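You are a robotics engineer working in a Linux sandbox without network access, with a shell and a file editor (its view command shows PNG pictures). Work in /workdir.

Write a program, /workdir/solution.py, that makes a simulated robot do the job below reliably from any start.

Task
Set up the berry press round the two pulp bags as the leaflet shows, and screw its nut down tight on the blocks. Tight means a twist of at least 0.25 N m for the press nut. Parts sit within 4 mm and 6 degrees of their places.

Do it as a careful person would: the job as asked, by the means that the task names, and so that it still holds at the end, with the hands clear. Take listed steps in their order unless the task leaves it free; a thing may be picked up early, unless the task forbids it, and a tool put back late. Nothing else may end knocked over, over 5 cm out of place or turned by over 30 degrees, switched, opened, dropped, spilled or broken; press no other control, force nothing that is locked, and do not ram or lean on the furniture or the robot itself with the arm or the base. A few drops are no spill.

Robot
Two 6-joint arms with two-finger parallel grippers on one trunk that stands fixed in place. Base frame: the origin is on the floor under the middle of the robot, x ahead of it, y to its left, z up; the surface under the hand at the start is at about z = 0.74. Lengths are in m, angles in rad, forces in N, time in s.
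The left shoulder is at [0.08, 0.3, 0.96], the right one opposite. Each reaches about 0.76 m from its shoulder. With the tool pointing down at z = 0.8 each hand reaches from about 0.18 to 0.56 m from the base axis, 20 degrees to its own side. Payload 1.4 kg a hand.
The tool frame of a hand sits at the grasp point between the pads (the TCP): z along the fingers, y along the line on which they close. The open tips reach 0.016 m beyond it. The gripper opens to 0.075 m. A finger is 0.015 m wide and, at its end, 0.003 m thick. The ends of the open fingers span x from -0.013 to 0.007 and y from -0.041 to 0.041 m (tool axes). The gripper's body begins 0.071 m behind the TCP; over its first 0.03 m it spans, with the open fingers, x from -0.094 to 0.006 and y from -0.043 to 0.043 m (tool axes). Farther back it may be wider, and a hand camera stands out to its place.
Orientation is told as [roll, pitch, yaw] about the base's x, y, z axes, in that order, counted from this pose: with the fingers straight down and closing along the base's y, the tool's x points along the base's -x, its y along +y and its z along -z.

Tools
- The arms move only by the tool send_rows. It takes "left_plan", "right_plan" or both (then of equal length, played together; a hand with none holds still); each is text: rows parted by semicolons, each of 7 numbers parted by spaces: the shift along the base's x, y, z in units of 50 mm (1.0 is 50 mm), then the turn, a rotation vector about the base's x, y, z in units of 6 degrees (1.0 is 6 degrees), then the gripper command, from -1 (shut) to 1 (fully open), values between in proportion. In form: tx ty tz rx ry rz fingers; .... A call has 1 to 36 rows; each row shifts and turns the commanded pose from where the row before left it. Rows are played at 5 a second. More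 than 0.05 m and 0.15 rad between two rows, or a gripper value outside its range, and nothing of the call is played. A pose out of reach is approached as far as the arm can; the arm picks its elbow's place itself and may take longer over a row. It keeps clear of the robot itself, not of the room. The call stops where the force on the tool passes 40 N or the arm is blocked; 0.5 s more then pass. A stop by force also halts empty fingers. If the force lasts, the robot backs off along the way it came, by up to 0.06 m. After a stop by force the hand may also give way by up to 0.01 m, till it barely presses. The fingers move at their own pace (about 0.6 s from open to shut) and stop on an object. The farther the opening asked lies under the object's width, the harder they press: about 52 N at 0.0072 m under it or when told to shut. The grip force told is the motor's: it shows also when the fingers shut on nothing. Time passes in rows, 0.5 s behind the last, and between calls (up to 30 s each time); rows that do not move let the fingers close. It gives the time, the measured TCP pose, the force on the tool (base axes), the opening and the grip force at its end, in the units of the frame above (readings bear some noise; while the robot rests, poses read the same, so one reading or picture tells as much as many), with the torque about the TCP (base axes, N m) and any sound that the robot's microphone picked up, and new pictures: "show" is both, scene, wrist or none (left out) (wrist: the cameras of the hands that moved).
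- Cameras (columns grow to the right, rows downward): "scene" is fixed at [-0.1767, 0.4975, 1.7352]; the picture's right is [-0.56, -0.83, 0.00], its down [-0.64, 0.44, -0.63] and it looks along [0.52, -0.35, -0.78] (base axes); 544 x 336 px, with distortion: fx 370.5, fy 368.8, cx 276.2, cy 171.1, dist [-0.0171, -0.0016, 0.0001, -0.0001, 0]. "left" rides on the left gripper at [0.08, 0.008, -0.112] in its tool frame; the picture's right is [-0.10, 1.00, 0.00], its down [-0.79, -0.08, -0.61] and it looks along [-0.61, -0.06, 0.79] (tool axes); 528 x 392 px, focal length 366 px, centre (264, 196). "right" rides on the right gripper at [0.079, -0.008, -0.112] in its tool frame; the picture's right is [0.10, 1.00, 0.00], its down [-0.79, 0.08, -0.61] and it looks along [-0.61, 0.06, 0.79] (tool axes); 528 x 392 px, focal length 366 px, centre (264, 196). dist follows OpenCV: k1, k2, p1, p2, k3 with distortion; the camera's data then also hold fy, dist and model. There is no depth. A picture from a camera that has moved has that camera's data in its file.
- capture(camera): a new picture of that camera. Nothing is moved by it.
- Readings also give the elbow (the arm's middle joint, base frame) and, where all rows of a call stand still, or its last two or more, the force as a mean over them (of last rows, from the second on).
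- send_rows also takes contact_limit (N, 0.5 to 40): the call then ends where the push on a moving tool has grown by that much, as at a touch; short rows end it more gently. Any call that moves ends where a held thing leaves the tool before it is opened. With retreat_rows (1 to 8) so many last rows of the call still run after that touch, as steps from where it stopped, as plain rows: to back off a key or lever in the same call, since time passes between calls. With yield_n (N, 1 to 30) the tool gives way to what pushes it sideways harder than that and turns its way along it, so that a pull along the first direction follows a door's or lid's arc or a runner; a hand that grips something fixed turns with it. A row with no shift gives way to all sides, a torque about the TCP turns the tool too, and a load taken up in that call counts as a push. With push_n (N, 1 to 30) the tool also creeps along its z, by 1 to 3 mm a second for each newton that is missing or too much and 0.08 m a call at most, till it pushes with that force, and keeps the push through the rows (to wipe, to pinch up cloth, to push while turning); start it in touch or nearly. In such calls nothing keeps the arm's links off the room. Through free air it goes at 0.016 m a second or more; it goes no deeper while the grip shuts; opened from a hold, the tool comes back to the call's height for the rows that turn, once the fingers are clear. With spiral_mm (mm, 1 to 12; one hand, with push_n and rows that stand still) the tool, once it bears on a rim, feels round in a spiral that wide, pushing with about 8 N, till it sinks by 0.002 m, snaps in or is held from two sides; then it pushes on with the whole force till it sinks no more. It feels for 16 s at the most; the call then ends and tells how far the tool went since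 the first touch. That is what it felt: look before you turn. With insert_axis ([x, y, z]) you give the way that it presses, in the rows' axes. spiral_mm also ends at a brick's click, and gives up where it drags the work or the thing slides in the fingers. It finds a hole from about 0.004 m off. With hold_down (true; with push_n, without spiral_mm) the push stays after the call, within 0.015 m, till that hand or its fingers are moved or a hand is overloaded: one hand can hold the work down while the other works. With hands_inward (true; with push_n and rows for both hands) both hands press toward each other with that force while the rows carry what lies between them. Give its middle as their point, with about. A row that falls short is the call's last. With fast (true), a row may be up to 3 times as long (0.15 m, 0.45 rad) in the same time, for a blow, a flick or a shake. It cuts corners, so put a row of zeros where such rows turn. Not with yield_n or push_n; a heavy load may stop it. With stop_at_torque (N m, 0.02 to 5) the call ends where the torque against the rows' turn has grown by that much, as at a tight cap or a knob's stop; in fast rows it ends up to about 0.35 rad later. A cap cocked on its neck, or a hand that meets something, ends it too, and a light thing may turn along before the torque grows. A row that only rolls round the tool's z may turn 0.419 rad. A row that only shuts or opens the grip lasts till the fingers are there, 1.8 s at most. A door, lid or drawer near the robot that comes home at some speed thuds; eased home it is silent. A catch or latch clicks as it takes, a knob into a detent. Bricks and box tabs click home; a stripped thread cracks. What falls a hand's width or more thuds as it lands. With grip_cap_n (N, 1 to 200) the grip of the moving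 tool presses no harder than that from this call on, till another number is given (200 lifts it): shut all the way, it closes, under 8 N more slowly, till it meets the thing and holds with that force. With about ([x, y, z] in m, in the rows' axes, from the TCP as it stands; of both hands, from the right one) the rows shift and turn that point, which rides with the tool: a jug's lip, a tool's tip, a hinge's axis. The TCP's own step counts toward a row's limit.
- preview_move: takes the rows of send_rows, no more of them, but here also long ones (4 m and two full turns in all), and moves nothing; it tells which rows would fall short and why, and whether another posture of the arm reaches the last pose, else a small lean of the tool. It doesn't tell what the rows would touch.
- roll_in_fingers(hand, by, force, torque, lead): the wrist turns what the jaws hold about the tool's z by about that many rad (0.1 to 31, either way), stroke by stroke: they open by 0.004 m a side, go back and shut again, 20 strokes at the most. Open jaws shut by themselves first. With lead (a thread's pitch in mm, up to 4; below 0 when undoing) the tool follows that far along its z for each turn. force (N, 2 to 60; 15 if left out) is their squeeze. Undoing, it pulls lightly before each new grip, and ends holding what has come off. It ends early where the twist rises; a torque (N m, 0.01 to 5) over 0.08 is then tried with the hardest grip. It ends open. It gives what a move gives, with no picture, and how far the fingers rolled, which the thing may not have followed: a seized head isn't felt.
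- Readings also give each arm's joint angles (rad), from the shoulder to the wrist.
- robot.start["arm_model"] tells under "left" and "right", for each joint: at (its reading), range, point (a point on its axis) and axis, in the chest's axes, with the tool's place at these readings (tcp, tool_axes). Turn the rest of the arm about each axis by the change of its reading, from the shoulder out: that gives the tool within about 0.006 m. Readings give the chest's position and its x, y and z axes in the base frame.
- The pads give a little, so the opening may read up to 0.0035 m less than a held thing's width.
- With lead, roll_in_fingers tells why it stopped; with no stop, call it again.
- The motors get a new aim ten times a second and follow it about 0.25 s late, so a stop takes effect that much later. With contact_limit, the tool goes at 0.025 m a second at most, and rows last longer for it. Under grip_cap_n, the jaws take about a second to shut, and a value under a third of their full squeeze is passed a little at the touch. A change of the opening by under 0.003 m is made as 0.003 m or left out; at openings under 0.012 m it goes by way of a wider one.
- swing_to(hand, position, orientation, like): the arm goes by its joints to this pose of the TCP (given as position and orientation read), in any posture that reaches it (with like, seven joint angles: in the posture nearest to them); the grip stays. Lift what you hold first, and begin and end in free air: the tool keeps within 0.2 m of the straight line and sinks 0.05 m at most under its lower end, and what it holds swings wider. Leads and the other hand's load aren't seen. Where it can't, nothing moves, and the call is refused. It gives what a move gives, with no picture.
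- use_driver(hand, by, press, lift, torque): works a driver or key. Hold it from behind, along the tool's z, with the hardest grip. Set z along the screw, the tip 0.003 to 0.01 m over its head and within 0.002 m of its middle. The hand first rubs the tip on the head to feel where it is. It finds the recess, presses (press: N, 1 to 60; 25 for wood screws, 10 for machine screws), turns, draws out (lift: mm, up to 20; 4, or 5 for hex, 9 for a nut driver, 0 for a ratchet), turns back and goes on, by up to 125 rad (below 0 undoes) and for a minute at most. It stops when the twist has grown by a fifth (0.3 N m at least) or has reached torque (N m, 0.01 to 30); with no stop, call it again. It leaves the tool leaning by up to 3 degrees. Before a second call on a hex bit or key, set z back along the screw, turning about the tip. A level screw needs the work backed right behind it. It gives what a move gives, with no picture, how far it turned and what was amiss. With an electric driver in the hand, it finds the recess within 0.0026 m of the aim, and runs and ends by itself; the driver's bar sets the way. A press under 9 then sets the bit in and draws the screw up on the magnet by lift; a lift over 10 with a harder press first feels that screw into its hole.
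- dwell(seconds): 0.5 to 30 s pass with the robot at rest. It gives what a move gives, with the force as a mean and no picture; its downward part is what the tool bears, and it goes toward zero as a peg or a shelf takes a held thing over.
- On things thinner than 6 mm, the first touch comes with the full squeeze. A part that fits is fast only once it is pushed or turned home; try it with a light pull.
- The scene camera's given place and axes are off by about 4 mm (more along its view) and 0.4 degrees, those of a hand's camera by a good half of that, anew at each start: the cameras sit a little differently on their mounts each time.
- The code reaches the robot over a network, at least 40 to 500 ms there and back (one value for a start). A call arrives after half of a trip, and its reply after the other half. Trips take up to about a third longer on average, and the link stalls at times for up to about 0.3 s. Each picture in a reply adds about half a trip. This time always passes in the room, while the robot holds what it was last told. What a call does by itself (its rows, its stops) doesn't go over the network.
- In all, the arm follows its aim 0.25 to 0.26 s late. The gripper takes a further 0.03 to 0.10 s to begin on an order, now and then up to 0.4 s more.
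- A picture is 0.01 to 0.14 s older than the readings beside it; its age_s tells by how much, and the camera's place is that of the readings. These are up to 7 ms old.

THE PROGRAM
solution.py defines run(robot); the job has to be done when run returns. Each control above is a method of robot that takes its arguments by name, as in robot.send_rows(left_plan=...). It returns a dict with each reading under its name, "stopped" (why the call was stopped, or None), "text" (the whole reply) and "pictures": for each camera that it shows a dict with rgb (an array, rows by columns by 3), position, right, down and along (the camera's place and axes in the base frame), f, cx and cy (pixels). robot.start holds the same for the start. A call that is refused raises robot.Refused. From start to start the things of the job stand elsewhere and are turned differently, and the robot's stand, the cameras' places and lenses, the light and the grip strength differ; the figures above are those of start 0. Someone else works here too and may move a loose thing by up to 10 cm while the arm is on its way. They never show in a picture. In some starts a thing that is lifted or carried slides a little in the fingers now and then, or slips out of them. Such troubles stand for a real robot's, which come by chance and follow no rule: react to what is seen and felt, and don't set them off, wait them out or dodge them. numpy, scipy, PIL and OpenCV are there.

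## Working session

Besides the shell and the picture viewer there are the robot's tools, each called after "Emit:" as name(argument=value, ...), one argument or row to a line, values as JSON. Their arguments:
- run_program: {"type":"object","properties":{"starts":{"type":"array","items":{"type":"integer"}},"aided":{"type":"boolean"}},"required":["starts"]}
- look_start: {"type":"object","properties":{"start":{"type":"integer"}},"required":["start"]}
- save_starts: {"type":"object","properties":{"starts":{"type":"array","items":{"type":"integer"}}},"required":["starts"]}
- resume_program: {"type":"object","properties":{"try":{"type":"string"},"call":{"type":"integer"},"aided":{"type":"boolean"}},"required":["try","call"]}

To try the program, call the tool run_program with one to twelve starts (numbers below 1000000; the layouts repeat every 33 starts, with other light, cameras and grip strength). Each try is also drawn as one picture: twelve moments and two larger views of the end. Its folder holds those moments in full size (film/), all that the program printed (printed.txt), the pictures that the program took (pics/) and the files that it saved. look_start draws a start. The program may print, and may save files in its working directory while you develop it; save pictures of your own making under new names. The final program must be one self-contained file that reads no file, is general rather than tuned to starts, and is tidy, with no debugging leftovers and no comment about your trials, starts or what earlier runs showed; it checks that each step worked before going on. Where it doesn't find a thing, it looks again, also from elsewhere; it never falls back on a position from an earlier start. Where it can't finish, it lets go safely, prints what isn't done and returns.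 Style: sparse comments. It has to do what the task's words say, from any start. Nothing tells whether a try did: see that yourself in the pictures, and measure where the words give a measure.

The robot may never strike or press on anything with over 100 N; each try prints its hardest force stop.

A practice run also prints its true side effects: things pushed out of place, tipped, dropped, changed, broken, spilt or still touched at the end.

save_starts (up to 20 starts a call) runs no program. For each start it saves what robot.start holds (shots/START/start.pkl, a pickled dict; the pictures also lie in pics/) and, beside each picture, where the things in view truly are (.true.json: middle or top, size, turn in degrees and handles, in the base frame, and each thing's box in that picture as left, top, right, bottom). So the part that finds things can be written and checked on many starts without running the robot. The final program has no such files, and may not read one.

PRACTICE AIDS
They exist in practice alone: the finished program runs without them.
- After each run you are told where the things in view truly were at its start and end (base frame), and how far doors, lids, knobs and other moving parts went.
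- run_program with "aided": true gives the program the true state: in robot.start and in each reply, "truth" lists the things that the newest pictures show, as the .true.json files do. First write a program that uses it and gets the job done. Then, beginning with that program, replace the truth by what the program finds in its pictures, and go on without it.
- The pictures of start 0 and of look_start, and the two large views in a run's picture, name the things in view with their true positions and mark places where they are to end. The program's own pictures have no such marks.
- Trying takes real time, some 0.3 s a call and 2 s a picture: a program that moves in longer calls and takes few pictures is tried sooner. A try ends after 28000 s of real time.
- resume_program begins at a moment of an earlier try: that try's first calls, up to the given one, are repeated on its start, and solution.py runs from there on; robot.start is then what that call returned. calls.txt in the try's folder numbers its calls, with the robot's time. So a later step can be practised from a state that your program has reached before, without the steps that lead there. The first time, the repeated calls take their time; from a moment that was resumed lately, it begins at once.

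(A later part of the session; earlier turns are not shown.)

```bash
cd /workdir; cat src/p4_view.py src/p5_arm.py src/p6_drive.py
```

```text
# ---------------------------------------------------------------- pictures

# material, log(R/G), log(B/G), log brightness against the table, and the three spreads
COLOURS = [
    (BLUE, -0.17, 0.14, -0.1, 0.05, 0.05, 0.5),
    (RED, 0.95, 0.0, -0.5, 0.28, 0.08, 0.6),
    (PURPLE, 0.6, 0.42, -0.6, 0.2, 0.13, 0.6),
    (WOOD, 0.32, -0.4, -0.6, 0.09, 0.12, 0.6),
    (WOOD, 0.16, -0.33, 0.0, 0.06, 0.1, 0.5),
    (BRASS, 0.28, -1.15, -0.3, 0.12, 0.35, 0.6),
    (DARK, -0.02, 0.0, -1.3, 0.07, 0.07, 0.55),
    (WHITE, 0.02, -0.04, 0.2, 0.06, 0.07, 0.4),
]


def tones(rgb):
    c = np.log(rgb.astype(np.float32) + 8)
    return np.dstack([c[..., 0] - c[..., 1], c[..., 2] - c[..., 1], c.mean(2)])


def table_tone(rgb, last=None):
    """The table's colour and brightness; at first it is sought by way of the grey hand at the picture's foot."""
    if last is None:
        grey = np.log(rgb[-45:, 150:-150].mean((0, 1)) + 1)
        last = np.r_[grey[0] - grey[1] - 0.157, grey[2] - grey[1] + 0.151, 4.8]
    t = tones(cv2.resize(rgb, None, fx=0.25, fy=0.25, interpolation=cv2.INTER_AREA)).reshape(-1, 3)
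    t = t[(np.abs(t[:, :2] - last[:2]) < 0.09).all(1) & (t[:, 2] > 3.9)]
    return np.r_[np.median(t[:, :2], 0), np.percentile(t[:, 2], 65)] if len(t) > 600 else last


def camera_pose(picture):
    u, _, vt = np.linalg.svd(np.array([picture[k] for k in ("right", "down", "along")], float).T)
    return pose(u @ vt, picture["position"])


class View:
    def __init__(self, picture, tone):
        self.rgb = picture["rgb"]
        self.size = self.rgb.shape[:2]
        self.f, self.cx, self.cy = picture["f"], picture["cx"], picture["cy"]
        self.smooth = cv2.GaussianBlur(self.rgb.astype(np.float32), (0, 0), 0.7)
        t = tones(self.smooth) - np.float32(tone - (COLOURS[0][1], COLOURS[0][2], 0))
        like = np.zeros(self.size + (8,), np.float32)
        for m, *row in COLOURS:
            mean, spread = np.float32(row[:3]), np.float32(row[3:])
            d = (((t - mean) / spread) ** 2).sum(2)
            like[..., m] += (1 + d / 8) ** -5.5 / spread.prod()
        like[..., UNSEEN] = 0.01
        self.chance = like / like.sum(2, keepdims=True)

    def project(self, P):
        return P[..., :2] / np.maximum(P[..., 2:], 1e-3) * self.f + (self.cx, self.cy)

    def inside(self, pix, margin=0):
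        return ((pix >= margin) & (pix < np.array(self.size[::-1]) - 1 - margin)).all(-1)

    def matches(self, pix, edge, reach):
        """For each edge point, the strengths and offsets of the three best picture edges along its normal."""
        s = np.arange(-reach - 4, reach + 5)
        at = (pix[:, None] + s[:, None] * edge["normal"][:, None]).astype(np.float32)
        sample = lambda img: cv2.remap(img, at, None, cv2.INTER_LINEAR, borderMode=cv2.BORDER_REPLICATE)
        colour = sample(self.smooth)
        slope = norm(colour[:, 2:] - colour[:, :-2])[:, 2:-2]
        level = colour.mean(2)[:, 4:-4]
        chance = np.concatenate([sample(self.chance[..., :4]), sample(self.chance[..., 4:])], 2)
        own = chance[np.arange(len(pix)), :, np.minimum(edge["inner"], UNSEEN)]
        before, after = (own[:, :-8] + own[:, 1:-7] + own[:, 2:-6]) / 3, (own[:, 8:] + own[:, 7:-1] + own[:, 6:-2]) / 3
        a, b, c = slope[:, :-2], slope[:, 1:-1], slope[:, 2:]
        strength = np.clip((b / (level + 25) - 0.03) / 0.15, 0, 1) * ((b >= a) & (b > c))
        alike = (edge["inner"] == edge["outer"]) | (edge["inner"] == STEEL)
        steel = (edge["inner"] == STEEL)[:, None]
        strength *= np.where(alike[:, None], 0.6 * np.where(steel, 0.7, np.minimum(before, after) + 0.15 * before),
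                             np.clip(1.3 * (before - after), 0, 1) + 0.15 * before)
        offset = s[4:-4] + np.clip(0.5 * (a - c) / np.minimum(a - 2 * b + c, -1e-3), -0.5, 0.5)
        strength *= self.inside(at[:, 4:-4], 1)
        best = np.argsort(-strength, 1)[:, :3]
        return np.take_along_axis(strength, best, 1), np.take_along_axis(offset, best, 1)



# ---------------------------------------------------------------- the arms

BASE, OFFSET, GAIN, SAG, TOOL, MOUNT, DRIFT = (slice(i, i + 6) for i in range(0, 42, 6))
CALIBRATION_SPREAD = np.r_[[3 * MM] * 3, [0.008] * 3, [0.012] * 6, [0.008] * 6, [0.02] * 6, [3 * MM] * 3, [0.04] * 3,
                           [2.5 * MM] * 3, [0.005] * 3, 0.001, 0.0015, 0.0015, 0.003, 0.003, 0.003]


class Arm:
    """Kinematics of one arm, as it reads itself and as it truly stands (by the calibration found so far)."""

    def __init__(self, start, side):
        model, joints = start["arm_model"][side], [0, 1, 3, 4, 5, 6]
        self.side, self.sign = side, 1 if side == "left" else -1
        self.limits, self.home = np.array(model["range"])[joints], np.array(model["at"])[joints]
        p, roll = np.array(model["point"])[joints], np.array(model["axis"][6])
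        wrist = p[5] + roll * ((p[4] - p[5]) @ roll)
        self.foot = np.r_[p[0, :2], p[1, 2]] + start["chest position"]
        self.lengths = norm(p[1, :2] - p[0, :2]), norm(p[2] - p[1]), norm(p[3] - p[2]), norm(wrist - p[3])
        self.straight = self.home[2] - math.acos(unit(p[2] - p[1]) @ unit(p[3] - p[2]))
        self.wrist = np.array(model["tool_axes"]) @ (wrist - model["tcp"])
        self.limits[2, 0], self.limits[4] = self.straight + 0.15, (0.25, math.pi - 0.25)
        self.calibration = np.zeros(42)
        self.update(start)
        self.camera = inv(self.read) @ camera_pose(start["pictures"][side])
        self.command, self.bias, self.asked = self.q.copy(), np.zeros(6), self.opening
        self.load = self.view = None

    def own(self, q):
        """This arm's version of a posture given for the left arm."""
        return np.array(q) if self.sign > 0 else np.multiply(q, (-1, 1, 1, 1, -1, -1)) + (0, 0, 0, 0, math.pi, 0)

    def update(self, reply):
        R = Rotation.from_euler("xyz", reply[self.side + "_orientation"]).as_matrix() @ DOWN
        self.read = pose(R, reply[self.side + "_position"])
        self.q, self.opening = self.inverse(self.read), reply[self.side + "_opening"]

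    def forward(self, q):
        """Poses of the upper arm, forearm, wrist and tool."""
        q1, q2, q3, q4, q5, q6 = np.moveaxis(q, -1, 0)
        yaw = turn(UP, q1)
        upper, fore, wrist = (yaw @ turn(Y, a) for a in (q2, q2 + q3 - self.straight, q2 + q3 + q4 - math.pi))
        tool = wrist @ turn(X, math.pi / 2 - q5) @ turn(UP, -q6) @ DOWN
        steps = np.array([yaw[..., 0], upper[..., 2], fore[..., 2], -wrist[..., 2]])
        p = self.foot + np.cumsum((steps.T * self.lengths).T, 0)
        return np.array([pose(upper, p[0]), pose(fore, p[1]), pose(wrist, p[3]), pose(tool, p[3] - tool @ self.wrist)])

    def inverse(self, T, least_bend=0.0):
        out, upper, fore, drop = self.lengths
        w = apply(T, self.wrist) - self.foot
        q1 = np.arctan2(w[..., 1], w[..., 0])
        M = turn(UP, -q1) @ T[..., :3, :3] @ DOWN
        pitch = np.arctan2(M[..., 0, 2], M[..., 2, 2])
        r, z = norm(w[..., :2]) - out + drop * np.sin(pitch), w[..., 2] + drop * np.cos(pitch)
        bend = np.arccos(np.clip((r * r + z * z - upper ** 2 - fore ** 2) / (2 * upper * fore), -1, math.cos(least_bend)))
        q2, q3 = np.arctan2(r, z) - np.arctan2(fore * np.sin(bend), upper + fore * np.cos(bend)), bend + self.straight
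        return np.stack([q1, q2, q3, pitch + math.pi - q2 - q3, np.arccos(np.clip(-M[..., 1, 2], -1, 1)),
                         -np.arctan2(M[..., 1, 0], M[..., 1, 1])], -1)

    def misreading(self, q, c):
        upper, fore, wrist, tool = self.forward(q)
        weight = apply(tool, np.array([-0.044, 0, -0.08]))
        lever = [np.cross(F[..., :3, k], weight - F[..., :3, 3])[..., 2] for F, k in ((upper, 1), (fore, 1), (wrist, 1), (wrist, 0))]
        lever = np.stack([0 * lever[0]] + lever + [0.1 * tool[..., 2, 1]], -1)
        return c[..., OFFSET] + c[..., DRIFT] + c[..., GAIN] * (q - self.home) + c[..., SAG] * lever

    def ends(self, c):
        return nudged(pose(p=self.foot), c[..., BASE]) @ pose(p=-self.foot), nudged(pose(), c[..., TOOL])

    def links(self, q, c=None):
        c = self.calibration if c is None else c
        base, tool = self.ends(c)
        links = base @ self.forward(q + self.misreading(q, c))
        links[3] = links[3] @ tool
        return links

    def hand(self, q=None):
        return self.links(self.q if q is None else q)[3]

    def eye(self, q, c=None):
        c = self.calibration if c is None else c
        return self.links(q, c)[3] @ nudged(self.camera, c[..., MOUNT])

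    def reach(self, T):
        """The joint readings at which the hand truly has pose T."""
        base, tool = self.ends(self.calibration)
        q = self.inverse(inv(base) @ T @ inv(tool))
        return q - self.misreading(q - self.misreading(q, self.calibration), self.calibration)

    def slack(self, q):
        return np.minimum(q - self.limits[:, 0], self.limits[:, 1] - q).min(-1)

    def raised(self, q, rise, pull):
        """The posture with the hand that much higher and nearer to the shoulder, as far as the joints allow."""
        shift = rise * UP - pull * np.array([math.cos(q[0]), math.sin(q[0]), 0])
        return np.clip(self.inverse(shifted(self.forward(q)[3], shift), 0.3), self.limits[:, 0] + 0.04, self.limits[:, 1] - 0.04)

    def bodies(self, q, opening):
        upper, fore, wrist, tool = self.links(q)
        finger = np.multiply.outer(opening / 2, Y)
        parts = [("finger_a", tool @ pose(p=finger)), ("finger_b", tool @ pose(p=-finger)), ("palm", tool),
                 (self.side + "_camera", tool), ("wrist", wrist), ("link", fore), ("link", upper)]
        return [(SHAPES[name], T) for name, T in parts]


# ---------------------------------------------------------------- moving

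WIDEST = 0.075
STICTION = np.array([2, 4.5, 3, 11, 10, 12]) * 1e-3


class Shot:
    """A wrist picture, with how both arms stood when it was taken."""

    def __init__(self, arm, view, arms):
        self.arm, self.view = arm, view
        self.stance = {a: (a.q.copy(), a.opening) for a in arms}
        self.eye = arm.eye(arm.q)


class Driver:
    """Plays joint paths as rows, leading each joint by what its friction takes away."""

    def __init__(self, robot):
        self.robot = robot
        self.arms = [Arm(robot.start, side) for side in SIDES]
        self.tone = {arm: table_tone(robot.start["pictures"][arm.side]["rgb"]) for arm in self.arms}

    def shot(self, arm, picture):
        tone = self.tone[arm]
        self.tone[arm] = tone + (table_tone(picture["rgb"], tone) - tone) * (0.4, 0.4, 1)
        arm.view = View(picture, self.tone[arm])
        return Shot(arm, arm.view, self.arms)

    def capture(self, arm):
        return self.shot(arm, self.robot.capture(camera=arm.side)["pictures"][arm.side])

    def paced(self, arm, corners, pace):
        """Joint positions, one a row, from where the arm is through the corners, easing in and out."""
        corners = np.vstack([arm.q, corners])
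        fine = np.vstack([np.linspace(a, b, 8, endpoint=False) for a, b in zip(corners, corners[1:])] + [corners[-1]])
        tool = arm.forward(fine)[3]
        step = gap(tool[:-1], tool[1:])
        effort = np.max([norm(step[:, :3]), norm(step[:, 3:]) * 0.28, np.abs(np.diff(fine, axis=0)).max(1) * 0.28], 0)
        along = np.r_[0, np.cumsum(effort + 1e-9)]
        count = math.ceil(along[-1] / pace)
        speed = np.minimum(np.minimum(np.arange(count + 2), np.arange(count + 2)[::-1]) + 1, 3) if count > 2 else np.ones(count)
        at = np.cumsum(speed) / speed.sum() * along[-1]
        return np.array([np.interp(at, along, column) for column in fine.T]).T

    def play(self, paths, hold=2, free=True, look=False, **options):
        """Returns the reply, with "halted" telling whether the paths were cut short, and the pictures as "shots"."""
        length, commands = max(map(len, paths.values())) + hold, {}
        for arm, path in paths.items():
            before = np.vstack([[arm.q] * 4, path])[:len(path)]
            lead = STICTION * np.tanh((path - before) / (0.55 * STICTION + 0.001))
            command = np.clip(path + lead - arm.bias, arm.limits[:, 0] + 0.005, arm.limits[:, 1] - 0.005)
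            commands[arm] = command[np.minimum(np.arange(length), len(path) - 1)]
        reply = self.send(commands, look, **options)
        for arm, path in paths.items():
            if free and not reply["halted"]:
                arm.bias = np.clip(arm.bias + 0.5 * (arm.q - path[-1]), -0.03, 0.03)
        return reply

    def send(self, commands, look=False, **options):
        rows = {}
        for arm, command in commands.items():
            tool = arm.forward(np.vstack([arm.command, command]))[3]
            rows[arm] = gap(tool[:-1], tool[1:])
        split = np.max([np.ceil(np.maximum(norm(r[:, :3]) / 0.049, norm(r[:, 3:]) / 0.148) + 1e-9) for r in rows.values()], 0)
        for arm, r in rows.items():
            r = np.repeat(r / split[:, None], split.astype(int), 0) / np.repeat([0.05, 6 * DEG], 3)
            rows[arm] = [" ".join("%.5f" % v for v in [*row, 2 * arm.asked / WIDEST - 1]) for row in r]
        for first in range(0, int(split.sum()), 36):
            plans = {arm.side + "_plan": ";".join(r[first:first + 36]) for arm, r in rows.items()}
            show = "wrist" if look and first + 36 >= split.sum() else "none"
            reply = dict(self.robot.send_rows(show=show, **plans, **options))
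            reply["halted"] = bool(reply["stopped"]) or "out of reach" in reply["text"]
            if reply["halted"]:
                break
        for arm in self.arms:
            arm.update(reply)
        for arm, command in commands.items():
            arm.command = arm.q - arm.bias if reply["halted"] else command[-1]
        pictures = reply.get("pictures") or {}
        reply["shots"] = [self.shot(arm, pictures[arm.side]) if arm.side in pictures else self.capture(arm)
                          for arm in commands if look]
        return reply

    def jaws(self, arm, opening, rows=2, **options):
        arm.asked = min(opening, WIDEST)
        return self.send({arm: np.array([arm.command] * rows)}, **options)
```

```bash
cd /workdir; cat src/p7_scene.py src/p8_find.py
```

```text
# ---------------------------------------------------------------- keeping track

STANDING = spread((6, 6, 0.3), (0.3, 0.3, 6))
MODEL_ERROR = dict(bag=spread(0.5, 0.8), leaflet=spread(3, 1), press=spread(0.25, 0.12), half=spread(0.25, 0.2),
                   finger=spread(0.5, 0.4), staple=spread(0.2, 0.6))


class Thing:
    """A thing's pose is in the base frame, or in the tool frame while an arm holds it."""

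    def __init__(self, kind, T, slot):
        self.kind, self.shape, self.T, self.slot = kind, SHAPES[kind], T, slot
        self.holder, self.placed, self.goal = None, False, None

    def where(self, q=None):
        return self.holder.hand(q) @ self.T if self.holder else self.T

    def middle(self):
        return apply(self.where(), self.shape.centre)


class Fit:
    """How well a thing's model sits on a picture: edge points tried, share of them matched, share of its own colour."""

    def __init__(self, count=0, edges=0.0, colour=0.0):
        self.count, self.edges, self.colour = count, edges, colour
        self.good = count >= 15 and edges > 0.36 and colour > 0.4
        self.bad = count >= 25 and (edges < 0.25 or colour < 0.25)


class Scene:
    def __init__(self, arms):
        self.arms, self.things = arms, []
        self.slots = {arm: slice(42 * i, 42 * i + 42) for i, arm in enumerate(arms)}
        self.P = np.diag(np.tile(CALIBRATION_SPREAD, 2) ** 2)
        self.posture = {arm: arm.q for arm in arms}
        self.table = None

    def of(self, kind):
        return [t for t in self.things if t.kind == kind]

    def add(self, kind, T, cov):
        self.things.append(Thing(kind, T, slice(len(self.P), len(self.P) + 6)))
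        self.P = block_diag(self.P, cov)
        return self.things[-1]

    def put(self, thing, T, cov, holder=None):
        thing.T, thing.holder = T, holder
        self.P[thing.slot], self.P[:, thing.slot] = 0, 0
        self.loosen(thing, cov)

    def loosen(self, thing, cov):
        self.P[thing.slot, thing.slot] += cov

    def state(self):
        return self.P.copy(), [(t, t.T) for t in self.things], [a.calibration for a in self.arms], dict(self.posture)

    def restore(self, state, step=None):
        P, things, calibrations, posture = state
        step = np.zeros(len(P)) if step is None else step
        self.P, self.things, self.posture = P.copy(), [t for t, _ in things], dict(posture)
        for thing, T in things:
            thing.T = nudged(T, step[thing.slot])
        for arm, c in zip(self.arms, calibrations):
            arm.calibration = c + step[self.slots[arm]]

    def age(self, shot):
        """The part of an arm's error that no calibration explains fades as the arm moves."""
        for arm, (q, _) in shot.stance.items():
            keep = math.exp(-np.abs(q - self.posture[arm]).max() / 0.5 - 0.01)
            drift = np.arange(len(self.P))[self.slots[arm]][DRIFT]
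            self.P[drift] *= keep
            self.P[:, drift] *= keep
            self.P[drift, drift] += (1 - keep ** 2) * CALIBRATION_SPREAD[DRIFT] ** 2
            arm.calibration = np.r_[arm.calibration[:DRIFT.start], keep * arm.calibration[DRIFT]]
            self.posture[arm] = q

    def render(self, shot):
        shot.eye = shot.arm.eye(shot.stance[shot.arm][0])
        bodies = [(t.shape, t.where(shot.stance[t.holder][0] if t.holder else None)) for t in self.things]
        bodies += shot.arm.bodies(*shot.stance[shot.arm])[:3] + [(SHAPES["shelf"], pose())]
        bodies += [body for arm in self.arms if arm is not shot.arm for body in arm.bodies(*shot.stance[arm])]
        return Render(shot.view, shot.eye, bodies)

    def sensitivity(self, arm, q, frame):
        """The pose of an arm's hand or camera, and its twist for each unit of the state."""
        T = frame(np.tile(q, (43, 1)), arm.calibration + np.vstack([np.zeros(42), np.eye(42) * 1e-5]))
        A = np.zeros((6, len(self.P)))
        A[:, self.slots[arm]] = gap(T[0], T[1:]).T * 1e5
        return T[0], A

    def evidence(self, shot, render, wanted):
        """For each wanted thing and finger in view: its edge points, and how they move with the state."""
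        eye, camera = self.sensitivity(shot.arm, shot.stance[shot.arm][0], shot.arm.eye)
        hands = {a: self.sensitivity(a, q, lambda q, c: a.links(q, c)[3]) for a, (q, _) in shot.stance.items()}
        for k, thing in enumerate(self.things + ["finger_a", "finger_b"]):
            edge = render.edges(k) if thing in wanted else None
            if edge is None or len(edge["points"]) < 8:
                continue
            finger, (shape, T) = isinstance(thing, str), render.things[k]
            holder, origin = shot.arm if finger else thing.holder, apply(T, shape.centre)
            M = -carried(origin - eye[:3, 3]) @ camera
            axes = np.eye(6)
            if holder:
                hand, twist = hands[holder]
                M += carried(origin - hand[:3, 3]) @ twist
                axes = block_diag(hand[:3, :3], hand[:3, :3])
            if not finger:
                M[:, thing.slot] += carried(origin - T[:3, 3]) @ axes
            W = apply(T, edge["points"])
            C, n = apply(inv(eye), W), edge["normal"]
            g = (np.c_[n, -(n * C[:, :2]).sum(1) / C[:, 2]] * shot.view.f / C[:, 2:]) @ eye[:3, :3].T
            depth = np.r_[origin - eye[:3, 3], 0, 0, 0] * max(0.004, 0.3 * MM / shape.radius)
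            error = MODEL_ERROR.get("finger" if finger else thing.kind, spread(0.25, 0.35)) + np.outer(depth, depth)
            yield dict(thing=thing, index=k, edge=edge, pix=shot.view.project(C), M=M, error=error,
                       J=np.c_[g, np.cross(W - origin, g)], blur=np.maximum(0.8, 0.3 * MM * shot.view.f / C[:, 2]))

    def solve(self, items, step, rounds):
        """Annealed least squares on the edge matches. Returns the step from the prior state, and the new covariance."""
        M = np.vstack([item["M"] for item in items])
        C = M @ self.P @ M.T + block_diag(*[item["error"] for item in items])
        prior = -M @ step
        z = np.zeros(len(M))
        for share in np.linspace(0, 1, rounds):
            H, b = [], []
            for item, twist in zip(items, z.reshape(-1, 6)):
                J, (strength, offset) = item["J"], item["matches"]
                width = np.maximum(item["blur"], item["reach"] * 0.55 * 0.22 ** share)
                w = strength * np.exp(-0.5 * ((offset - (J @ twist)[:, None]) / width[:, None]) ** 2)
                total = w.sum(1)
                item["matched"] = total / (total + 0.15)
                weight = 0.3 * item["matched"] / width ** 2
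                H.append(J.T @ (J * weight[:, None]))
                b.append(J.T @ (weight * (w * offset).sum(1) / (total + 1e-9)))
            H = block_diag(*H)
            gain = np.linalg.inv(np.eye(len(M)) + H @ C)
            y = gain @ (np.concatenate(b) - H @ prior)
            z = prior + C @ y
        PM = self.P @ M.T
        P = self.P - PM @ gain @ H @ PM.T
        return PM @ y, (P + P.T) / 2

    def observe(self, shot, wanted=None):
        """Updates the state from one picture. Returns a Fit for each thing."""
        self.age(shot)
        wanted = self.things + ["finger_a", "finger_b"] * (not shot.arm.load) if wanted is None else wanted
        prior, step, reaches, fits = self.state(), np.zeros(len(self.P)), {}, {t: Fit() for t in self.things}
        for _ in range(5):
            render = self.render(shot)
            items = list(self.evidence(shot, render, wanted))
            if not items:
                self.restore(prior)
                return fits
            for item in items:
                C = item["M"] @ self.P @ item["M"].T + item["error"]
                doubt = math.sqrt(((item["J"] @ C) * item["J"]).sum(1).mean())
                last = reaches.get(item["thing"])
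                item["reach"] = reaches[item["thing"]] = int(np.clip(last / 2.2 if last else 2.5 * doubt + 3, 4, 48))
                item["matches"] = shot.view.matches(item["pix"], item["edge"], item["reach"])
            before = step
            step, P = self.solve(items, before, 6)
            if max(item["reach"] for item in items) <= 5:
                break
            self.restore(prior, step)
        owner, stuff = render.thing[render.face], np.minimum(render.stuff[render.face], UNSEEN)
        colour = np.take_along_axis(shot.view.chance, stuff[..., None], 2)[..., 0]
        for item in items:
            own = colour[(owner == item["index"]) & (stuff != UNSEEN)]
            fits[item["thing"]] = Fit(len(item["pix"]), item["matched"].mean(), own.mean() if len(own) else 1.0)
        misfits = [item["thing"] for item in items if item["matched"].mean() < 0.28]
        if misfits:
            self.restore(prior)
            return {**self.observe(shot, [t for t in wanted if t not in misfits]), **{t: fits[t] for t in misfits}}
        self.restore(prior, step)
        self.P, shot.eye = P, shot.arm.eye(shot.stance[shot.arm][0])
        return fits


# ---------------------------------------------------------------- finding things

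class Hull:
    """For each small cell over the table and each material, how well the pictures agree that it is there."""
    STEP = np.array([5, 5, 10]) * MM
    CORNER = np.array([0.14, -0.75, TABLE + 0.002])
    COUNT = (175, 300, 10)

    def __init__(self, scene, shots):
        self.cells = self.CORNER + self.STEP * np.moveaxis(np.indices(self.COUNT), 0, -1)
        cells = self.cells.reshape(self.COUNT[0], -1, 3).astype(np.float32)
        support, allowed = np.zeros(cells.shape[:2] + (8,), np.float32), np.ones(cells.shape[:2] + (8,), np.float32)
        for shot in shots:
            eye, render = shot.eye, scene.render(shot)
            hidden = cv2.dilate((render.thing[render.face] >= len(scene.things)).astype(np.uint8), np.ones((13, 13)))
            at = shot.view.project(apply(inv(eye).astype(np.float32), cells)).astype(np.float32)
            chance = shot.view.chance * (1 - hidden[..., None])
            seen = np.dstack([cv2.remap(cv2.blur(chance[..., k:k + 4], (3, 3)), at, None, cv2.INTER_LINEAR) for k in (0, 4)])
            support += seen
            others = seen[..., 1:].sum(2, keepdims=True)
            allowed *= 1 - 0.85 * seen[..., :1] - 0.25 * (others - seen)
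        self.value = (allowed * np.minimum(support / 1.5, 1)).reshape(self.COUNT + (8,))
        self.blue = support.reshape(self.value.shape)[:, :, 0, BLUE] > 0.8

    def table(self):
        """Lower and upper corner of the table top, as far as it was seen."""
        blue = cv2.morphologyEx(self.blue.astype(np.uint8), cv2.MORPH_OPEN, np.ones((3, 3))) > 0
        xs, ys = self.cells[blue.sum(1) > 25, 0, 0, 0], self.cells[0, blue.sum(0) > 20, 0, 1]
        return np.array([(xs.min(), ys.min()), (xs.max(), ys.max())])

    def index(self, P):
        return np.round((P - self.CORNER) / self.STEP).astype(int)

    def clear(self, shape, T):
        near = norm(self.cells - apply(T, shape.centre)) < shape.radius + 0.01
        near[near] = shape.distance(apply(inv(T), self.cells[near]), 0.02) < 0.012
        self.value[near] *= 0.1

    def candidates(self, kind, rest, area, count, spacing=10):
        """The best poses for a kind of thing that lies on the table as in pose `rest`, with its middle in `area`."""
        shape, rng = SHAPES[kind], np.random.default_rng(0)
        P, N, stuff = shape.cloud(shape.radius / 14)
        inner, outer = apply(rest, P - 0.002 * N), P + 0.011 * N
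        free = shape.distance(outer, 0.02) > 0.008
        outer = apply(rest, outer)
        top = self.STEP[2] * (self.COUNT[2] - 0.6)
        a, b = (rng.permutation(np.flatnonzero(m))[:130] for m in ((inner[:, 2] < top) & (stuff < UNSEEN),
                                                                   free & (outer[:, 2] > -0.002) & (outer[:, 2] < top) & (stuff < UNSEEN)))
        middle = apply(rest, shape.centre) * (1, 1, 0)
        points, stuff = np.vstack([inner[a], outer[b]]) - middle, np.r_[stuff[a], stuff[b]]
        weight = np.r_[np.full(len(a), 1 / len(a)), np.full(len(b), -0.8 / len(b))].astype(np.float32)
        pad = int(shape.radius / self.STEP[0]) + 4
        value = np.pad(self.value, ((pad, pad), (pad, pad), (0, 0), (0, 0)))
        main = np.bincount(stuff).argmax()
        busy = cv2.blur(self.value[..., main].max(2), (pad, pad)) > 0.06
        xy = self.cells[:, :, 0, :2]
        spots = np.argwhere(busy & ((xy > area[0]) & (xy < area[1])).all(-1) & (np.indices(busy.shape).sum(0) % 2 == 0))
        if not len(spots):
            return []
        yaws, strides = np.arange(0, 360, spacing) * DEG, np.array(value.strides) // 4
        first = (spots + pad) @ strides[:2]
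        scores = np.array([value.ravel()[first[:, None] + np.c_[np.round(np.maximum(points @ turn(UP, yaw).T / self.STEP, (-999, -999, 0))),
                                                                stuff].astype(int) @ strides] @ weight for yaw in yaws])
        found, period = [], math.pi if kind in ("block", "nut", "holder", "loaded_holder", "staple") else 2 * math.pi
        while len(found) < count and scores.max() > 0.08:
            i, j = np.unravel_index(scores.argmax(), scores.shape)
            found.append((scores[i, j], flat(*xy[tuple(spots[j])], TABLE, yaws[i]) @ pose(p=-middle) @ rest))
            alike = np.abs((yaws - yaws[i] + period / 2) % period - period / 2) < 16 * DEG
            scores[np.ix_(alike, norm(spots - spots[j]) * self.STEP[0] < 0.3 * shape.radius)] = -1
        return found


def best_shots(shots, shape, T, count):
    """The pictures that show most of a thing."""
    points, shares = apply(T, shape.cloud(shape.radius / 4)[0]), []
    for shot in shots:
        C = apply(inv(shot.eye), points)
        pix = shot.view.project(C)
        hidden = np.abs(pix[:, 0] - shot.view.cx) < pix[:, 1] - 130
        shares.append((shot.view.inside(pix) & ~hidden & (pix[:, 1] < 335)).mean() * min(1, 0.4 / norm(C).mean()) ** 0.5)
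    return [shots[i] for i in np.argsort(shares)[::-1][:count] if shares[i] > 0.1]


def trial(scene, shots, kind, T, cov=STANDING):
    """Fits a thing from a guess, without keeping it. Returns how well it sits in the pictures, and its pose."""
    state, fits = scene.state(), []
    thing = scene.add(kind, T, cov)
    for shot in best_shots(shots, thing.shape, T, 4):
        eye = shot.eye
        fits.append(scene.observe(shot, [thing])[thing])
        shot.eye = eye
        if len(fits) == 2 and not any(fit.good for fit in fits) and any(fit.bad for fit in fits):
            break
    T = thing.T
    scene.restore(state)
    counts = np.array([min(fit.count, 60) for fit in fits])
    return counts @ np.array([fit.edges * min(1, fit.colour / 0.6) for fit in fits]) / (counts.sum() + 8), T


def recalibrate(scene, shots):
    """Works the pictures through from scratch, starting at the present estimate."""
    scene.P = block_diag(np.diag(np.tile(CALIBRATION_SPREAD, 2) ** 2) * 0.3, *[STANDING] * len(scene.things))
    press = scene.things[0]
    ordered = best_shots(shots, press.shape, press.T, len(shots))
    for shot in ordered + [s for s in shots if s not in ordered]:
        scene.observe(shot)


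def find_press(scene, shots):
    found = Hull(scene, shots).candidates("press", pose(), [(0.3, -0.4), (0.8, 0.4)], 1, 360)
    if found:
        press = scene.add("press", found[0][1], spread((15, 15, 0.2), (0.2, 0.2, 8)))
        for shot in best_shots(shots, press.shape, press.T, len(shots)):
            scene.observe(shot)
        recalibrate(scene, shots)
        for shot in shots:
            scene.render(shot)


def find_part(scene, shots, hull, kind, least):
    """Adds a thing of this kind to the scene if the pictures show one more of them."""
    best, area = (least, None), scene.table + [[0.01], [-0.01]]
    cov = STANDING * (4 if kind == "leaflet" else 1)
    for _, T in hull.candidates(kind, pose(), area, 8):
        best = max(best, trial(scene, shots, kind, T, cov), key=lambda tried: tried[0])
        if best[0] > 0.66:
            break
    if best[1] is not None:
        hull.clear(SHAPES[kind], best[1])
        return scene.add(kind, best[1], STANDING)
```

```bash
cd /workdir; cat src/p90_plan.py src/p91_goals.py
```

```text
# ---------------------------------------------------------------- planning

LIFT = 0.042 * UP
TIP = np.array([0.002, 0, 0.014])
PICK_GAP, RELEASE_GAP = 0.02, 0.008


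def contacts(kind):
    """Where fingertips may hold a thing: place, height of the tips, closing direction, width (mm) and cost."""
    if kind == "bag":
        for y, z in itertools.product(range(-32, 33, 8), (34, 43)):
            outer = math.sqrt(62 ** 2 - max(abs(y) - 8, 0) ** 2)
            yield ((outer + 10) / 2, y, z), X, outer - 10, (y / 24) ** 2 + (z - 34) / 25
    elif kind == "half":
        for a in STAVES * DEG:
            out = turn(UP, a) @ X
            yield 70.5 * out + 80.5 * UP, out, 8.6, a * a
    elif kind == "staple":
        for y, z in itertools.product((-4, 0, 4), (27, 32)):
            yield (0, y, z), X, 33.6, abs(y) / 10 + (z - 27) / 10
    elif kind == "board":
        for y, z in itertools.product(range(-30, 31, 10), (18, 23)):
            yield (34, y, z), X, 17.2, (y / 45) ** 2 + (z - 18) / 10
    elif kind == "block":
        for x, z in itertools.product(range(-45, 46, 9), (5, 11)):
            yield (x, 0, z), Y, 25.6, (x / 45) ** 2 + (z - 5) / 15
    elif kind == "nut":
        for z in (10, 16):
            yield (0, 0, z), Y, 33.8, (z - 10) / 15


class Grips:
    """All tool poses at which a kind of thing can be held, in the thing's own frame."""

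    def __init__(self, kind):
        rows, tip = [], SHAPES["finger_a"].cloud(MM)[0]
        tip = tip[tip[:, 2] > -0.006] * (1, 0, 1)
        for (point, closing, width, cost), tilt, sign in itertools.product(contacts(kind), np.arange(-84, 85, 7), (1, -1)):
            y, z = sign * closing, turn(closing, tilt * DEG) @ -UP
            R = np.c_[np.cross(y, z), y, z]
            pad = tip @ R.T
            pad = pad[pad[:, 2] - pad[:, 2].min() < SHAPES[kind].hi[2] - point[2] * MM]
            middle = np.r_[(pad.min(0) + pad.max(0))[:2] / 2, pad[:, 2].min()]
            rows.append((pose(R, np.multiply(point, MM) - middle), width * MM, cost + (tilt / 50) ** 2))
        T, width, cost = map(np.array, zip(*rows))
        finger = np.multiply.outer(width + RELEASE_GAP, Y) / 2
        parts = [("finger_a", T @ pose(p=finger)), ("finger_b", T @ pose(p=-finger)), ("palm", T), ("left_camera", T)]
        free = np.min([SHAPES[kind].distance(apply(S, SHAPES[name].probes), 0.003).min(1) for name, S in parts], 0) > 0.002
        self.T, self.width, self.cost = T[free], width[free], cost[free]


GRIPS = {kind: Grips(kind) for kind in ("bag", "half", "staple", "board", "block", "nut")}


def apart(shape, T, obstacles, far):
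    """The least distance from a shape, at each of the poses T, to some (shape, pose) pairs."""
    least = np.full(len(T), far)
    for obstacle, S in obstacles:
        M = inv(S) @ T
        c = apply(M, shape.centre)
        near = norm(c - np.clip(c, obstacle.lo, obstacle.hi)) < shape.radius + least
        if near.any():
            least[near] = np.minimum(least[near], obstacle.distance(apply(M[near], shape.probes), least[near].max()).min(1))
    return least


class Site:
    """A place to put a thing: its pose, which may follow the estimate, and the way in as shifts from that pose."""

    def __init__(self, where, entry, side=None, cost=0.0):
        self.where, self.entry, self.side, self.cost = where, np.array(entry), side, cost


class Planner:
    def __init__(self, scene):
        self.scene, self.rng = scene, np.random.default_rng(0)

    def obstacles(self, skip=()):
        return [(t.shape, t.where()) for t in self.scene.things if t not in skip] + [(SHAPES["shelf"], pose())]

    def room(self, shape, T, obstacles, far, floor=TABLE):
        """Like apart(), but also minds the table top and the walls along its far and right edges."""
        P = apply(T, shape.probes)
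        (_, right), (back, _) = self.scene.table
        planes = np.min([P[..., 2] - floor, back - P[..., 0], P[..., 1] - right], 0).min(1)
        return np.minimum(planes, apart(shape, T, obstacles, far))

    def clearance(self, arm, q, opening, skip=(), far=0.015, others=(), load=None):
        """The free space round an arm and its load at each posture; `others` are further (shape, pose) pairs."""
        bodies = arm.bodies(q, opening)
        obstacles = self.obstacles([*skip, load]) + list(others)
        moving = bodies[:6] + ([(load.shape, bodies[2][1] @ load.T)] if load else [])
        least = np.full(len(q), far)
        for k, (shape, T) in enumerate(moving):
            own = [] if k in (4, 5) else bodies[6:] if k == 2 else bodies[5:]
            least = np.minimum(least, self.room(shape, T, obstacles + own, far, TABLE - 0.003 * (k < 2)))
        return least

    def other_arm(self, arm):
        return [body for a in self.scene.arms if a is not arm for body in a.bodies(a.q, a.opening)]

    def route(self, arm, goal, start=None):
        """The corners of a short clear joint path, or None."""
        start = arm.q if start is None else start
        opening = arm.opening if arm.load else max(arm.opening, arm.asked)
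        free = lambda q: self.clearance(arm, q, opening, (), 0.025, self.other_arm(arm), arm.load)
        ends = np.minimum(free(np.array([start, goal])) * 0.6, 0.012) - 0.001
        heights = [arm.forward(q)[3][2, 3] for q in (start, goal)]
        ways = [[]] + [[arm.raised(q, max(level - z, 0), pull * (level > z)) for q, z in zip((start, goal), heights)]
                       for level in np.arange(0.82, 1.12, 0.03) for pull in (0, 0.05, 0.1)]
        for _ in range(150):
            via = [arm.raised(start + (goal - start) * t, self.rng.uniform(0, 0.22), self.rng.uniform(-0.04, 0.16))
                   for t in (0, self.rng.uniform(0.2, 0.8), 1)]
            via = np.clip(via + self.rng.normal(0, 0.08, (3, 6)), arm.limits[:, 0] + 0.04, arm.limits[:, 1] - 0.04)
            ways.append(list(via[self.rng.random(3) < 0.7]))
        ways = [np.array([start, *way, goal]) for way in ways]
        lengths = [norm(np.diff(way, axis=0) * (0.5, 0.5, 0.35, 0.2, 0.15, 0.08)) for way in ways]
        order = np.argsort([length.sum() + 0.15 * (k > 30) for k, length in enumerate(lengths)])
        for margin in (0.02, 0.008):
            for k in order:
                along = np.r_[0, np.cumsum(lengths[k] + 1e-9)]
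                for step in (0.045, 0.009):
                    at = np.arange(step / 2, along[-1], step)
                    q = np.array([np.interp(at, along, column) for column in ways[k].T]).T
                    needed = np.minimum(np.minimum(ends[0] + 0.15 * at, ends[1] + 0.15 * (along[-1] - at)), margin)
                    if len(q) and (free(q) < needed).any():
                        break
                else:
                    return ways[k][1:]
        return None

    def reach_cost(self, arm, at, shifts=()):
        """How hard it is to reach tool poses, to rise from them and to shift them; and those postures."""
        q = arm.reach(np.array([shifted(at, d) for d in (0 * LIFT, LIFT, *shifts)]))
        slack = arm.slack(q).min(0)
        return np.where(slack > 0.04, np.maximum(1 - slack / 0.35, 0) ** 2, np.inf), q

    def tightness(self, arm, postures, opening, skip=()):
        """The cost of the least clearance in each column of postures."""
        least = np.full(postures.shape[1], 0.015)
        for q in postures:
            live = least > 0.003
            if live.any():
                least[live] = np.minimum(least[live], self.clearance(arm, q[live], np.broadcast_to(opening, len(q))[live], skip))
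        return np.where(least > 0.003, 2.5 * (1 - least / 0.015) ** 2, np.inf)

    def grip_cost(self, arm, thing, site=None, at=None, among=slice(None)):
        """The cost of each grip for putting a thing at a site, or else for picking it up (were it `at` another pose)."""
        grips = GRIPS[thing.kind]
        T = site.where() if site else thing.where() if at is None else at
        reach, q = self.reach_cost(arm, T @ grips.T[among], site.entry if site else ())
        ok = np.isfinite(reach)
        opening = np.minimum(grips.width[among][ok] + (RELEASE_GAP if site else PICK_GAP), WIDEST)
        reach[ok] += self.tightness(arm, np.concatenate([q, (q[:1] + q[1:2]) / 2])[:, ok], opening, [thing])
        cost = np.full(len(grips.T), np.inf)
        cost[among] = reach + (site.cost if site else grips.cost[among])
        return cost

    def on_table(self, shape, T):
        (near, right), (back, left) = self.scene.table + [[0.015], [-0.015]]
        P = apply(T, shape.probes[::4])[..., :2]
        return ((P.min(-2) > (near, right)) & (P.max(-2) < (back, left))).all(-1)

    def spots(self, thing):
        """Free places on the table where a thing could be put down for a new grip."""
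        x, y, yaw = self.rng.uniform((0.24, -0.45, 0), (0.52, 0.45, 2 * math.pi), (1500, 3)).T
        T = flat(x, y, TABLE, yaw) @ pose(p=-thing.shape.centre * (1, 1, 0))
        T = T[self.on_table(thing.shape, T)]
        T = T[apart(thing.shape, T, self.obstacles([thing]), 0.016) > 0.015][:500]
        return [Site(lambda S=S: S, [LIFT]) for S in T]

    def choose(self, things, sites, stands=None):
        """The next move toward one of the sites: arm, thing, grip and site, which may be a stop on the way."""
        arms = self.scene.arms
        picks = {(arm, t): self.grip_cost(arm, t) for arm in arms for t in things}
        puts = {(arm, s): self.grip_cost(arm, things[0], s) for arm in arms for s in sites}
        moves = [(picks[arm, t] + puts[arm, s], arm, t, s) for arm in arms for t in things for s in sites]
        cost, arm, thing, site = min(moves, key=lambda move: move[0].min())
        best = cost.min(), (arm, thing, int(cost.argmin()), site)
        onward = {arm: np.min([puts[arm, s] for s in sites], 0) + GRIPS[thing.kind].cost for arm in arms}
        if best[0] > min(c.min() for c in onward.values()) + 3:
            for t in things:
                stop = self.stopover(t, self.spots(t) if stands is None else stands, {a: picks[a, t] for a in arms}, onward)
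                best = min(best, stop, key=lambda option: option[0])
        return best[1] if np.isfinite(best[0]) else None

    def stopover(self, thing, spots, inward, onward):
        """The cheapest spot where a grip that can take the thing now gives way to one that can put it in its place."""
        grips, poses, stages = GRIPS[thing.kind], np.array([s.where() for s in spots]), []
        for costs in (inward, onward):
            stage = {}
            for arm, cost in costs.items():
                among = np.argsort(cost)[:min(np.isfinite(cost).sum(), 40)]
                if len(among) and spots:
                    stage[arm] = among, cost[among] + self.reach_cost(arm, poses[:, None] @ grips.T[among])[0]
            if not stage:
                return np.inf, None
            stages.append(stage)
        way = 2 * norm(apply(poses, thing.shape.centre) - thing.middle()) + 1.5
        rough = way + sum(np.min([cost.min(1) for _, cost in stage.values()], 0) for stage in stages)
        best = np.inf, None
        for k in np.argsort(rough)[:30]:
            if rough[k] >= best[0] - 0.3:
                break
            first = {a: inward[a] + self.grip_cost(a, thing, spots[k], None, among) for a, (among, _) in stages[0].items()}
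            second = [onward[a] - grips.cost + self.grip_cost(a, thing, None, poses[k], among) for a, (among, _) in stages[1].items()]
            arm = min(first, key=lambda a: first[a].min())
            total = first[arm].min() + np.min(second) + way[k]
            if total < best[0]:
                best = total, (arm, thing, int(first[arm].argmin()), spots[k])
        return best

    def vantages(self, arm, point, others=()):
        """Postures from which an arm's camera sees a point past the shut fingers, the easiest first."""
        heading = math.atan2(*(point - arm.foot)[1::-1])
        swing, dip, roll, distance = (a.ravel() for a in np.meshgrid(range(-60, 61, 15), range(25, 70, 14), (-40, 0, 40), (0.24, 0.3, 0.36)))
        sight = turn(UP, heading + swing * DEG) @ turn(Y, dip * DEG) @ np.c_[Y, UP, X] @ turn(UP, roll * DEG)
        q = arm.reach(pose(sight @ turn(X, -14 * DEG), point - distance[:, None] * sight[..., 2]) @ inv(arm.camera))
        q, distance = q[arm.slack(q) > 0.12], distance[arm.slack(q) > 0.12]
        ok = self.clearance(arm, q, np.zeros(len(q)), (), 0.036, self.other_arm(arm) + list(others)) > 0.035
        return q[ok][np.argsort(8 * distance[ok] + 0.3 * norm(q[ok] - arm.q))]

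    def watching(self, arm, thing, others=()):
        """The posture from which an arm's camera sees most of a thing's edges."""
        best, postures = (10, None), self.vantages(arm, thing.middle(), others)[:60]
        for q in postures[::max(len(postures) // 10, 1)]:
            shot = Shot(arm, arm.view, self.scene.arms)
            shot.stance[arm] = q, 0.0
            edge = self.scene.render(shot).edges(self.scene.things.index(thing), 3.0)
            best = max(best, (len(edge["points"]) if edge else 0, q), key=lambda option: option[0])
        return best[1]

    def pokes(self, arm, points):
        """Tool poses that put the shut fingertips on some points, for a range of hand attitudes (points by attitudes)."""
        heading = math.atan2(*(points.mean(0) - arm.foot)[1::-1])
        swing, pitch, roll = (a.ravel() * DEG for a in np.meshgrid((-25, 0, 25), np.arange(0, 81, 8), np.arange(-90, 91, 45)))
        R = turn(UP, heading + swing) @ turn(Y, -pitch) @ turn(UP, roll) @ DOWN
        return pose(R, points[:, None] - R @ TIP)

    def shoves(self, thing):
        """Pushes low on a thing's side, each as the poses that it would slide through and the fingertip's path."""
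        T, middle = thing.where(), thing.middle()
        P, N, _ = thing.shape.cloud(0.01)
        P, N = apply(T, P), N @ T[:3, :3].T
        side = (np.abs(N[:, 2]) < 0.4) & (np.abs(P[:, 2] - TABLE - 0.015) < 0.005)
        for (p, n), slant, angle in itertools.product(zip(P[side], unit(N[side] * (1, 1, 0))), (-20, 0, 20), (25, 40, 55)):
            push = turn(UP, slant * DEG) @ -n
            lever = np.cross(p - middle, push)[2]
            if abs(lever) > 0.015:
                pivot = pose(p=middle + np.cross(UP, push) * (0.55 * thing.shape.radius) ** 2 / lever)
                M = pivot @ flat(0, 0, 0, np.linspace(0, math.copysign(angle * DEG, lever), 6)) @ inv(pivot)
                yield M @ T, apply(M, p + 0.003 * n), M[:, :3, :3] @ n

    def shove(self, thing):
        """A push that turns a thing so that it can be gripped: the arm, its tool poses and the thing's likely pose."""
        grips, arms, options = GRIPS[thing.kind], self.scene.arms, list(self.shoves(thing))
        if not options:
            return None
        among = np.argsort(grips.cost * self.rng.random(len(grips.T)))[:100]
        ends = np.array([slide[-2:] for slide, _, _ in options])[:, :, None] @ grips.T[among]
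        rough = np.min([(self.reach_cost(arm, ends)[0] + grips.cost[among]).min(2) for arm in arms], 0).clip(0, 6).mean(1)
        rough += [12 * norm(path[-1] - path[0]) for _, path, _ in options]
        obstacles, best, tried = self.obstacles([thing]), (np.inf, None), 0
        least = min(apart(thing.shape, thing.where()[None], obstacles, 0.01)[0] - 0.001, 0.008)
        for k in np.argsort(rough):
            slide, path, outward = options[k]
            if rough[k] >= min(best[0] - 0.3, 6.5) or tried > 40:
                break
            if apart(thing.shape, slide, obstacles, 0.01).min() < least or not self.on_table(thing.shape, slide[-1]):
                continue
            path = np.vstack([path[0] + 0.012 * outward[0], path, path[-1] + 0.012 * outward[-1]])
            for arm in arms:
                tools = self.pokes(arm, path)
                cost, q = self.reach_cost(arm, tools)
                cost = cost.max(0)
                for i, T in ((0, slide[0]), (-1, slide[-1])):
                    ok = np.flatnonzero(np.isfinite(cost))
                    near = [apart(shape, S, [(thing.shape, T)], 0.01) for shape, S in arm.bodies(q[0, i, ok], 0 * cost[ok])[:4]]
                    cost[ok[np.min(near, 0) < 0.007]] = np.inf
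                ok = np.isfinite(cost)
                if ok.any():
                    tried += 1
                    cost[ok] += self.tightness(arm, q[(0, 0, 0, 1, 1), (0, 3, -2, 0, -1)][:, ok], 0.0, [thing])
                    after = min(self.grip_cost(a, thing, None, slide[-1]).min() for a in arms)
                    total = cost.min() + max(rough[k], min(after, 6))
                    best = min(best, (total, (arm, tools[:, cost.argmin()], slide[-1])), key=lambda option: option[0])
        return best[1]


# ---------------------------------------------------------------- what the leaflet shows

# kind: height over the table, and the way in as (outward, upward) shifts, all in mm
PLACES = dict(
    bag=(45, [(12, 45), (3, 10)]),
    half=(39.8, [(12, 40), (3, 9)]),
    staple=(95.3, [(0, 40), (0, 28)]),
    board=(107, [(4, 48), (0.8, 34)]),
    block=(143, [(6, 28), (1, 7)]),
)


def place_of(scene, kind, side):
    """Where a part belongs. Half-round parts lie on either side of the rib, the others at its two ends."""
    offset = dict(staple=SOCKET[1], block=24).get(kind, 0)
    return scene.things[0].T @ flat(side * offset * MM, 0, PLACES[kind][0] * MM, side * math.pi / 2)


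def sites_of(scene, kind, side):
    """The poses at which a part may be let go: a staple may slide home, and a block may tip flat on its edge."""
    round_part = kind in ("bag", "half", "board")
    out = side * scene.things[0].T[:3, 1 if round_part else 0]
    entry = np.array([(a * out + b * UP) * MM for a, b in PLACES[kind][1]])
    variants = [(pose(), entry, 0.0)]
    if kind == "staple":
        variants = [(pose(p=h * MM * UP), entry - h * MM * UP, cost) for h, cost in ((5, 0.0), (11, 0.8), (18, 2.0))]
    elif kind == "block":
        edge = pose(p=side * SHAPES[kind].hi[1] * Y)
        variants += [(edge @ pose(turn(X, -side * a * DEG)) @ inv(edge), entry, 1 + a / 10) for a in (14, 27)]
    return [Site(lambda T=T @ flat(0, 0, 0, yaw): place_of(scene, kind, side) @ T, way, side, cost)
            for T, way, cost in variants for yaw in ((0,) if round_part else (0, math.pi))]


def stands_of(scene):
    """Where a staple can be stood for a new grip: in the near sockets, or in an empty seat of its holder."""
    stands = [Site(s.where, s.entry, None, s.cost) for s in sites_of(scene, "staple", -1)[:2]]
    for holder, x, yaw in itertools.product(scene.of("holder"), SEATS, (0, math.pi)):
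        stands.append(Site(lambda h=holder, T=flat(x * MM, 0, 0.009, yaw): h.T @ T, [0.035 * UP, 0.023 * UP]))
    return [s for s in stands if all(norm(t.where()[:3, 3] - s.where()[:3, 3]) > 0.02 for t in scene.of("staple"))]
```

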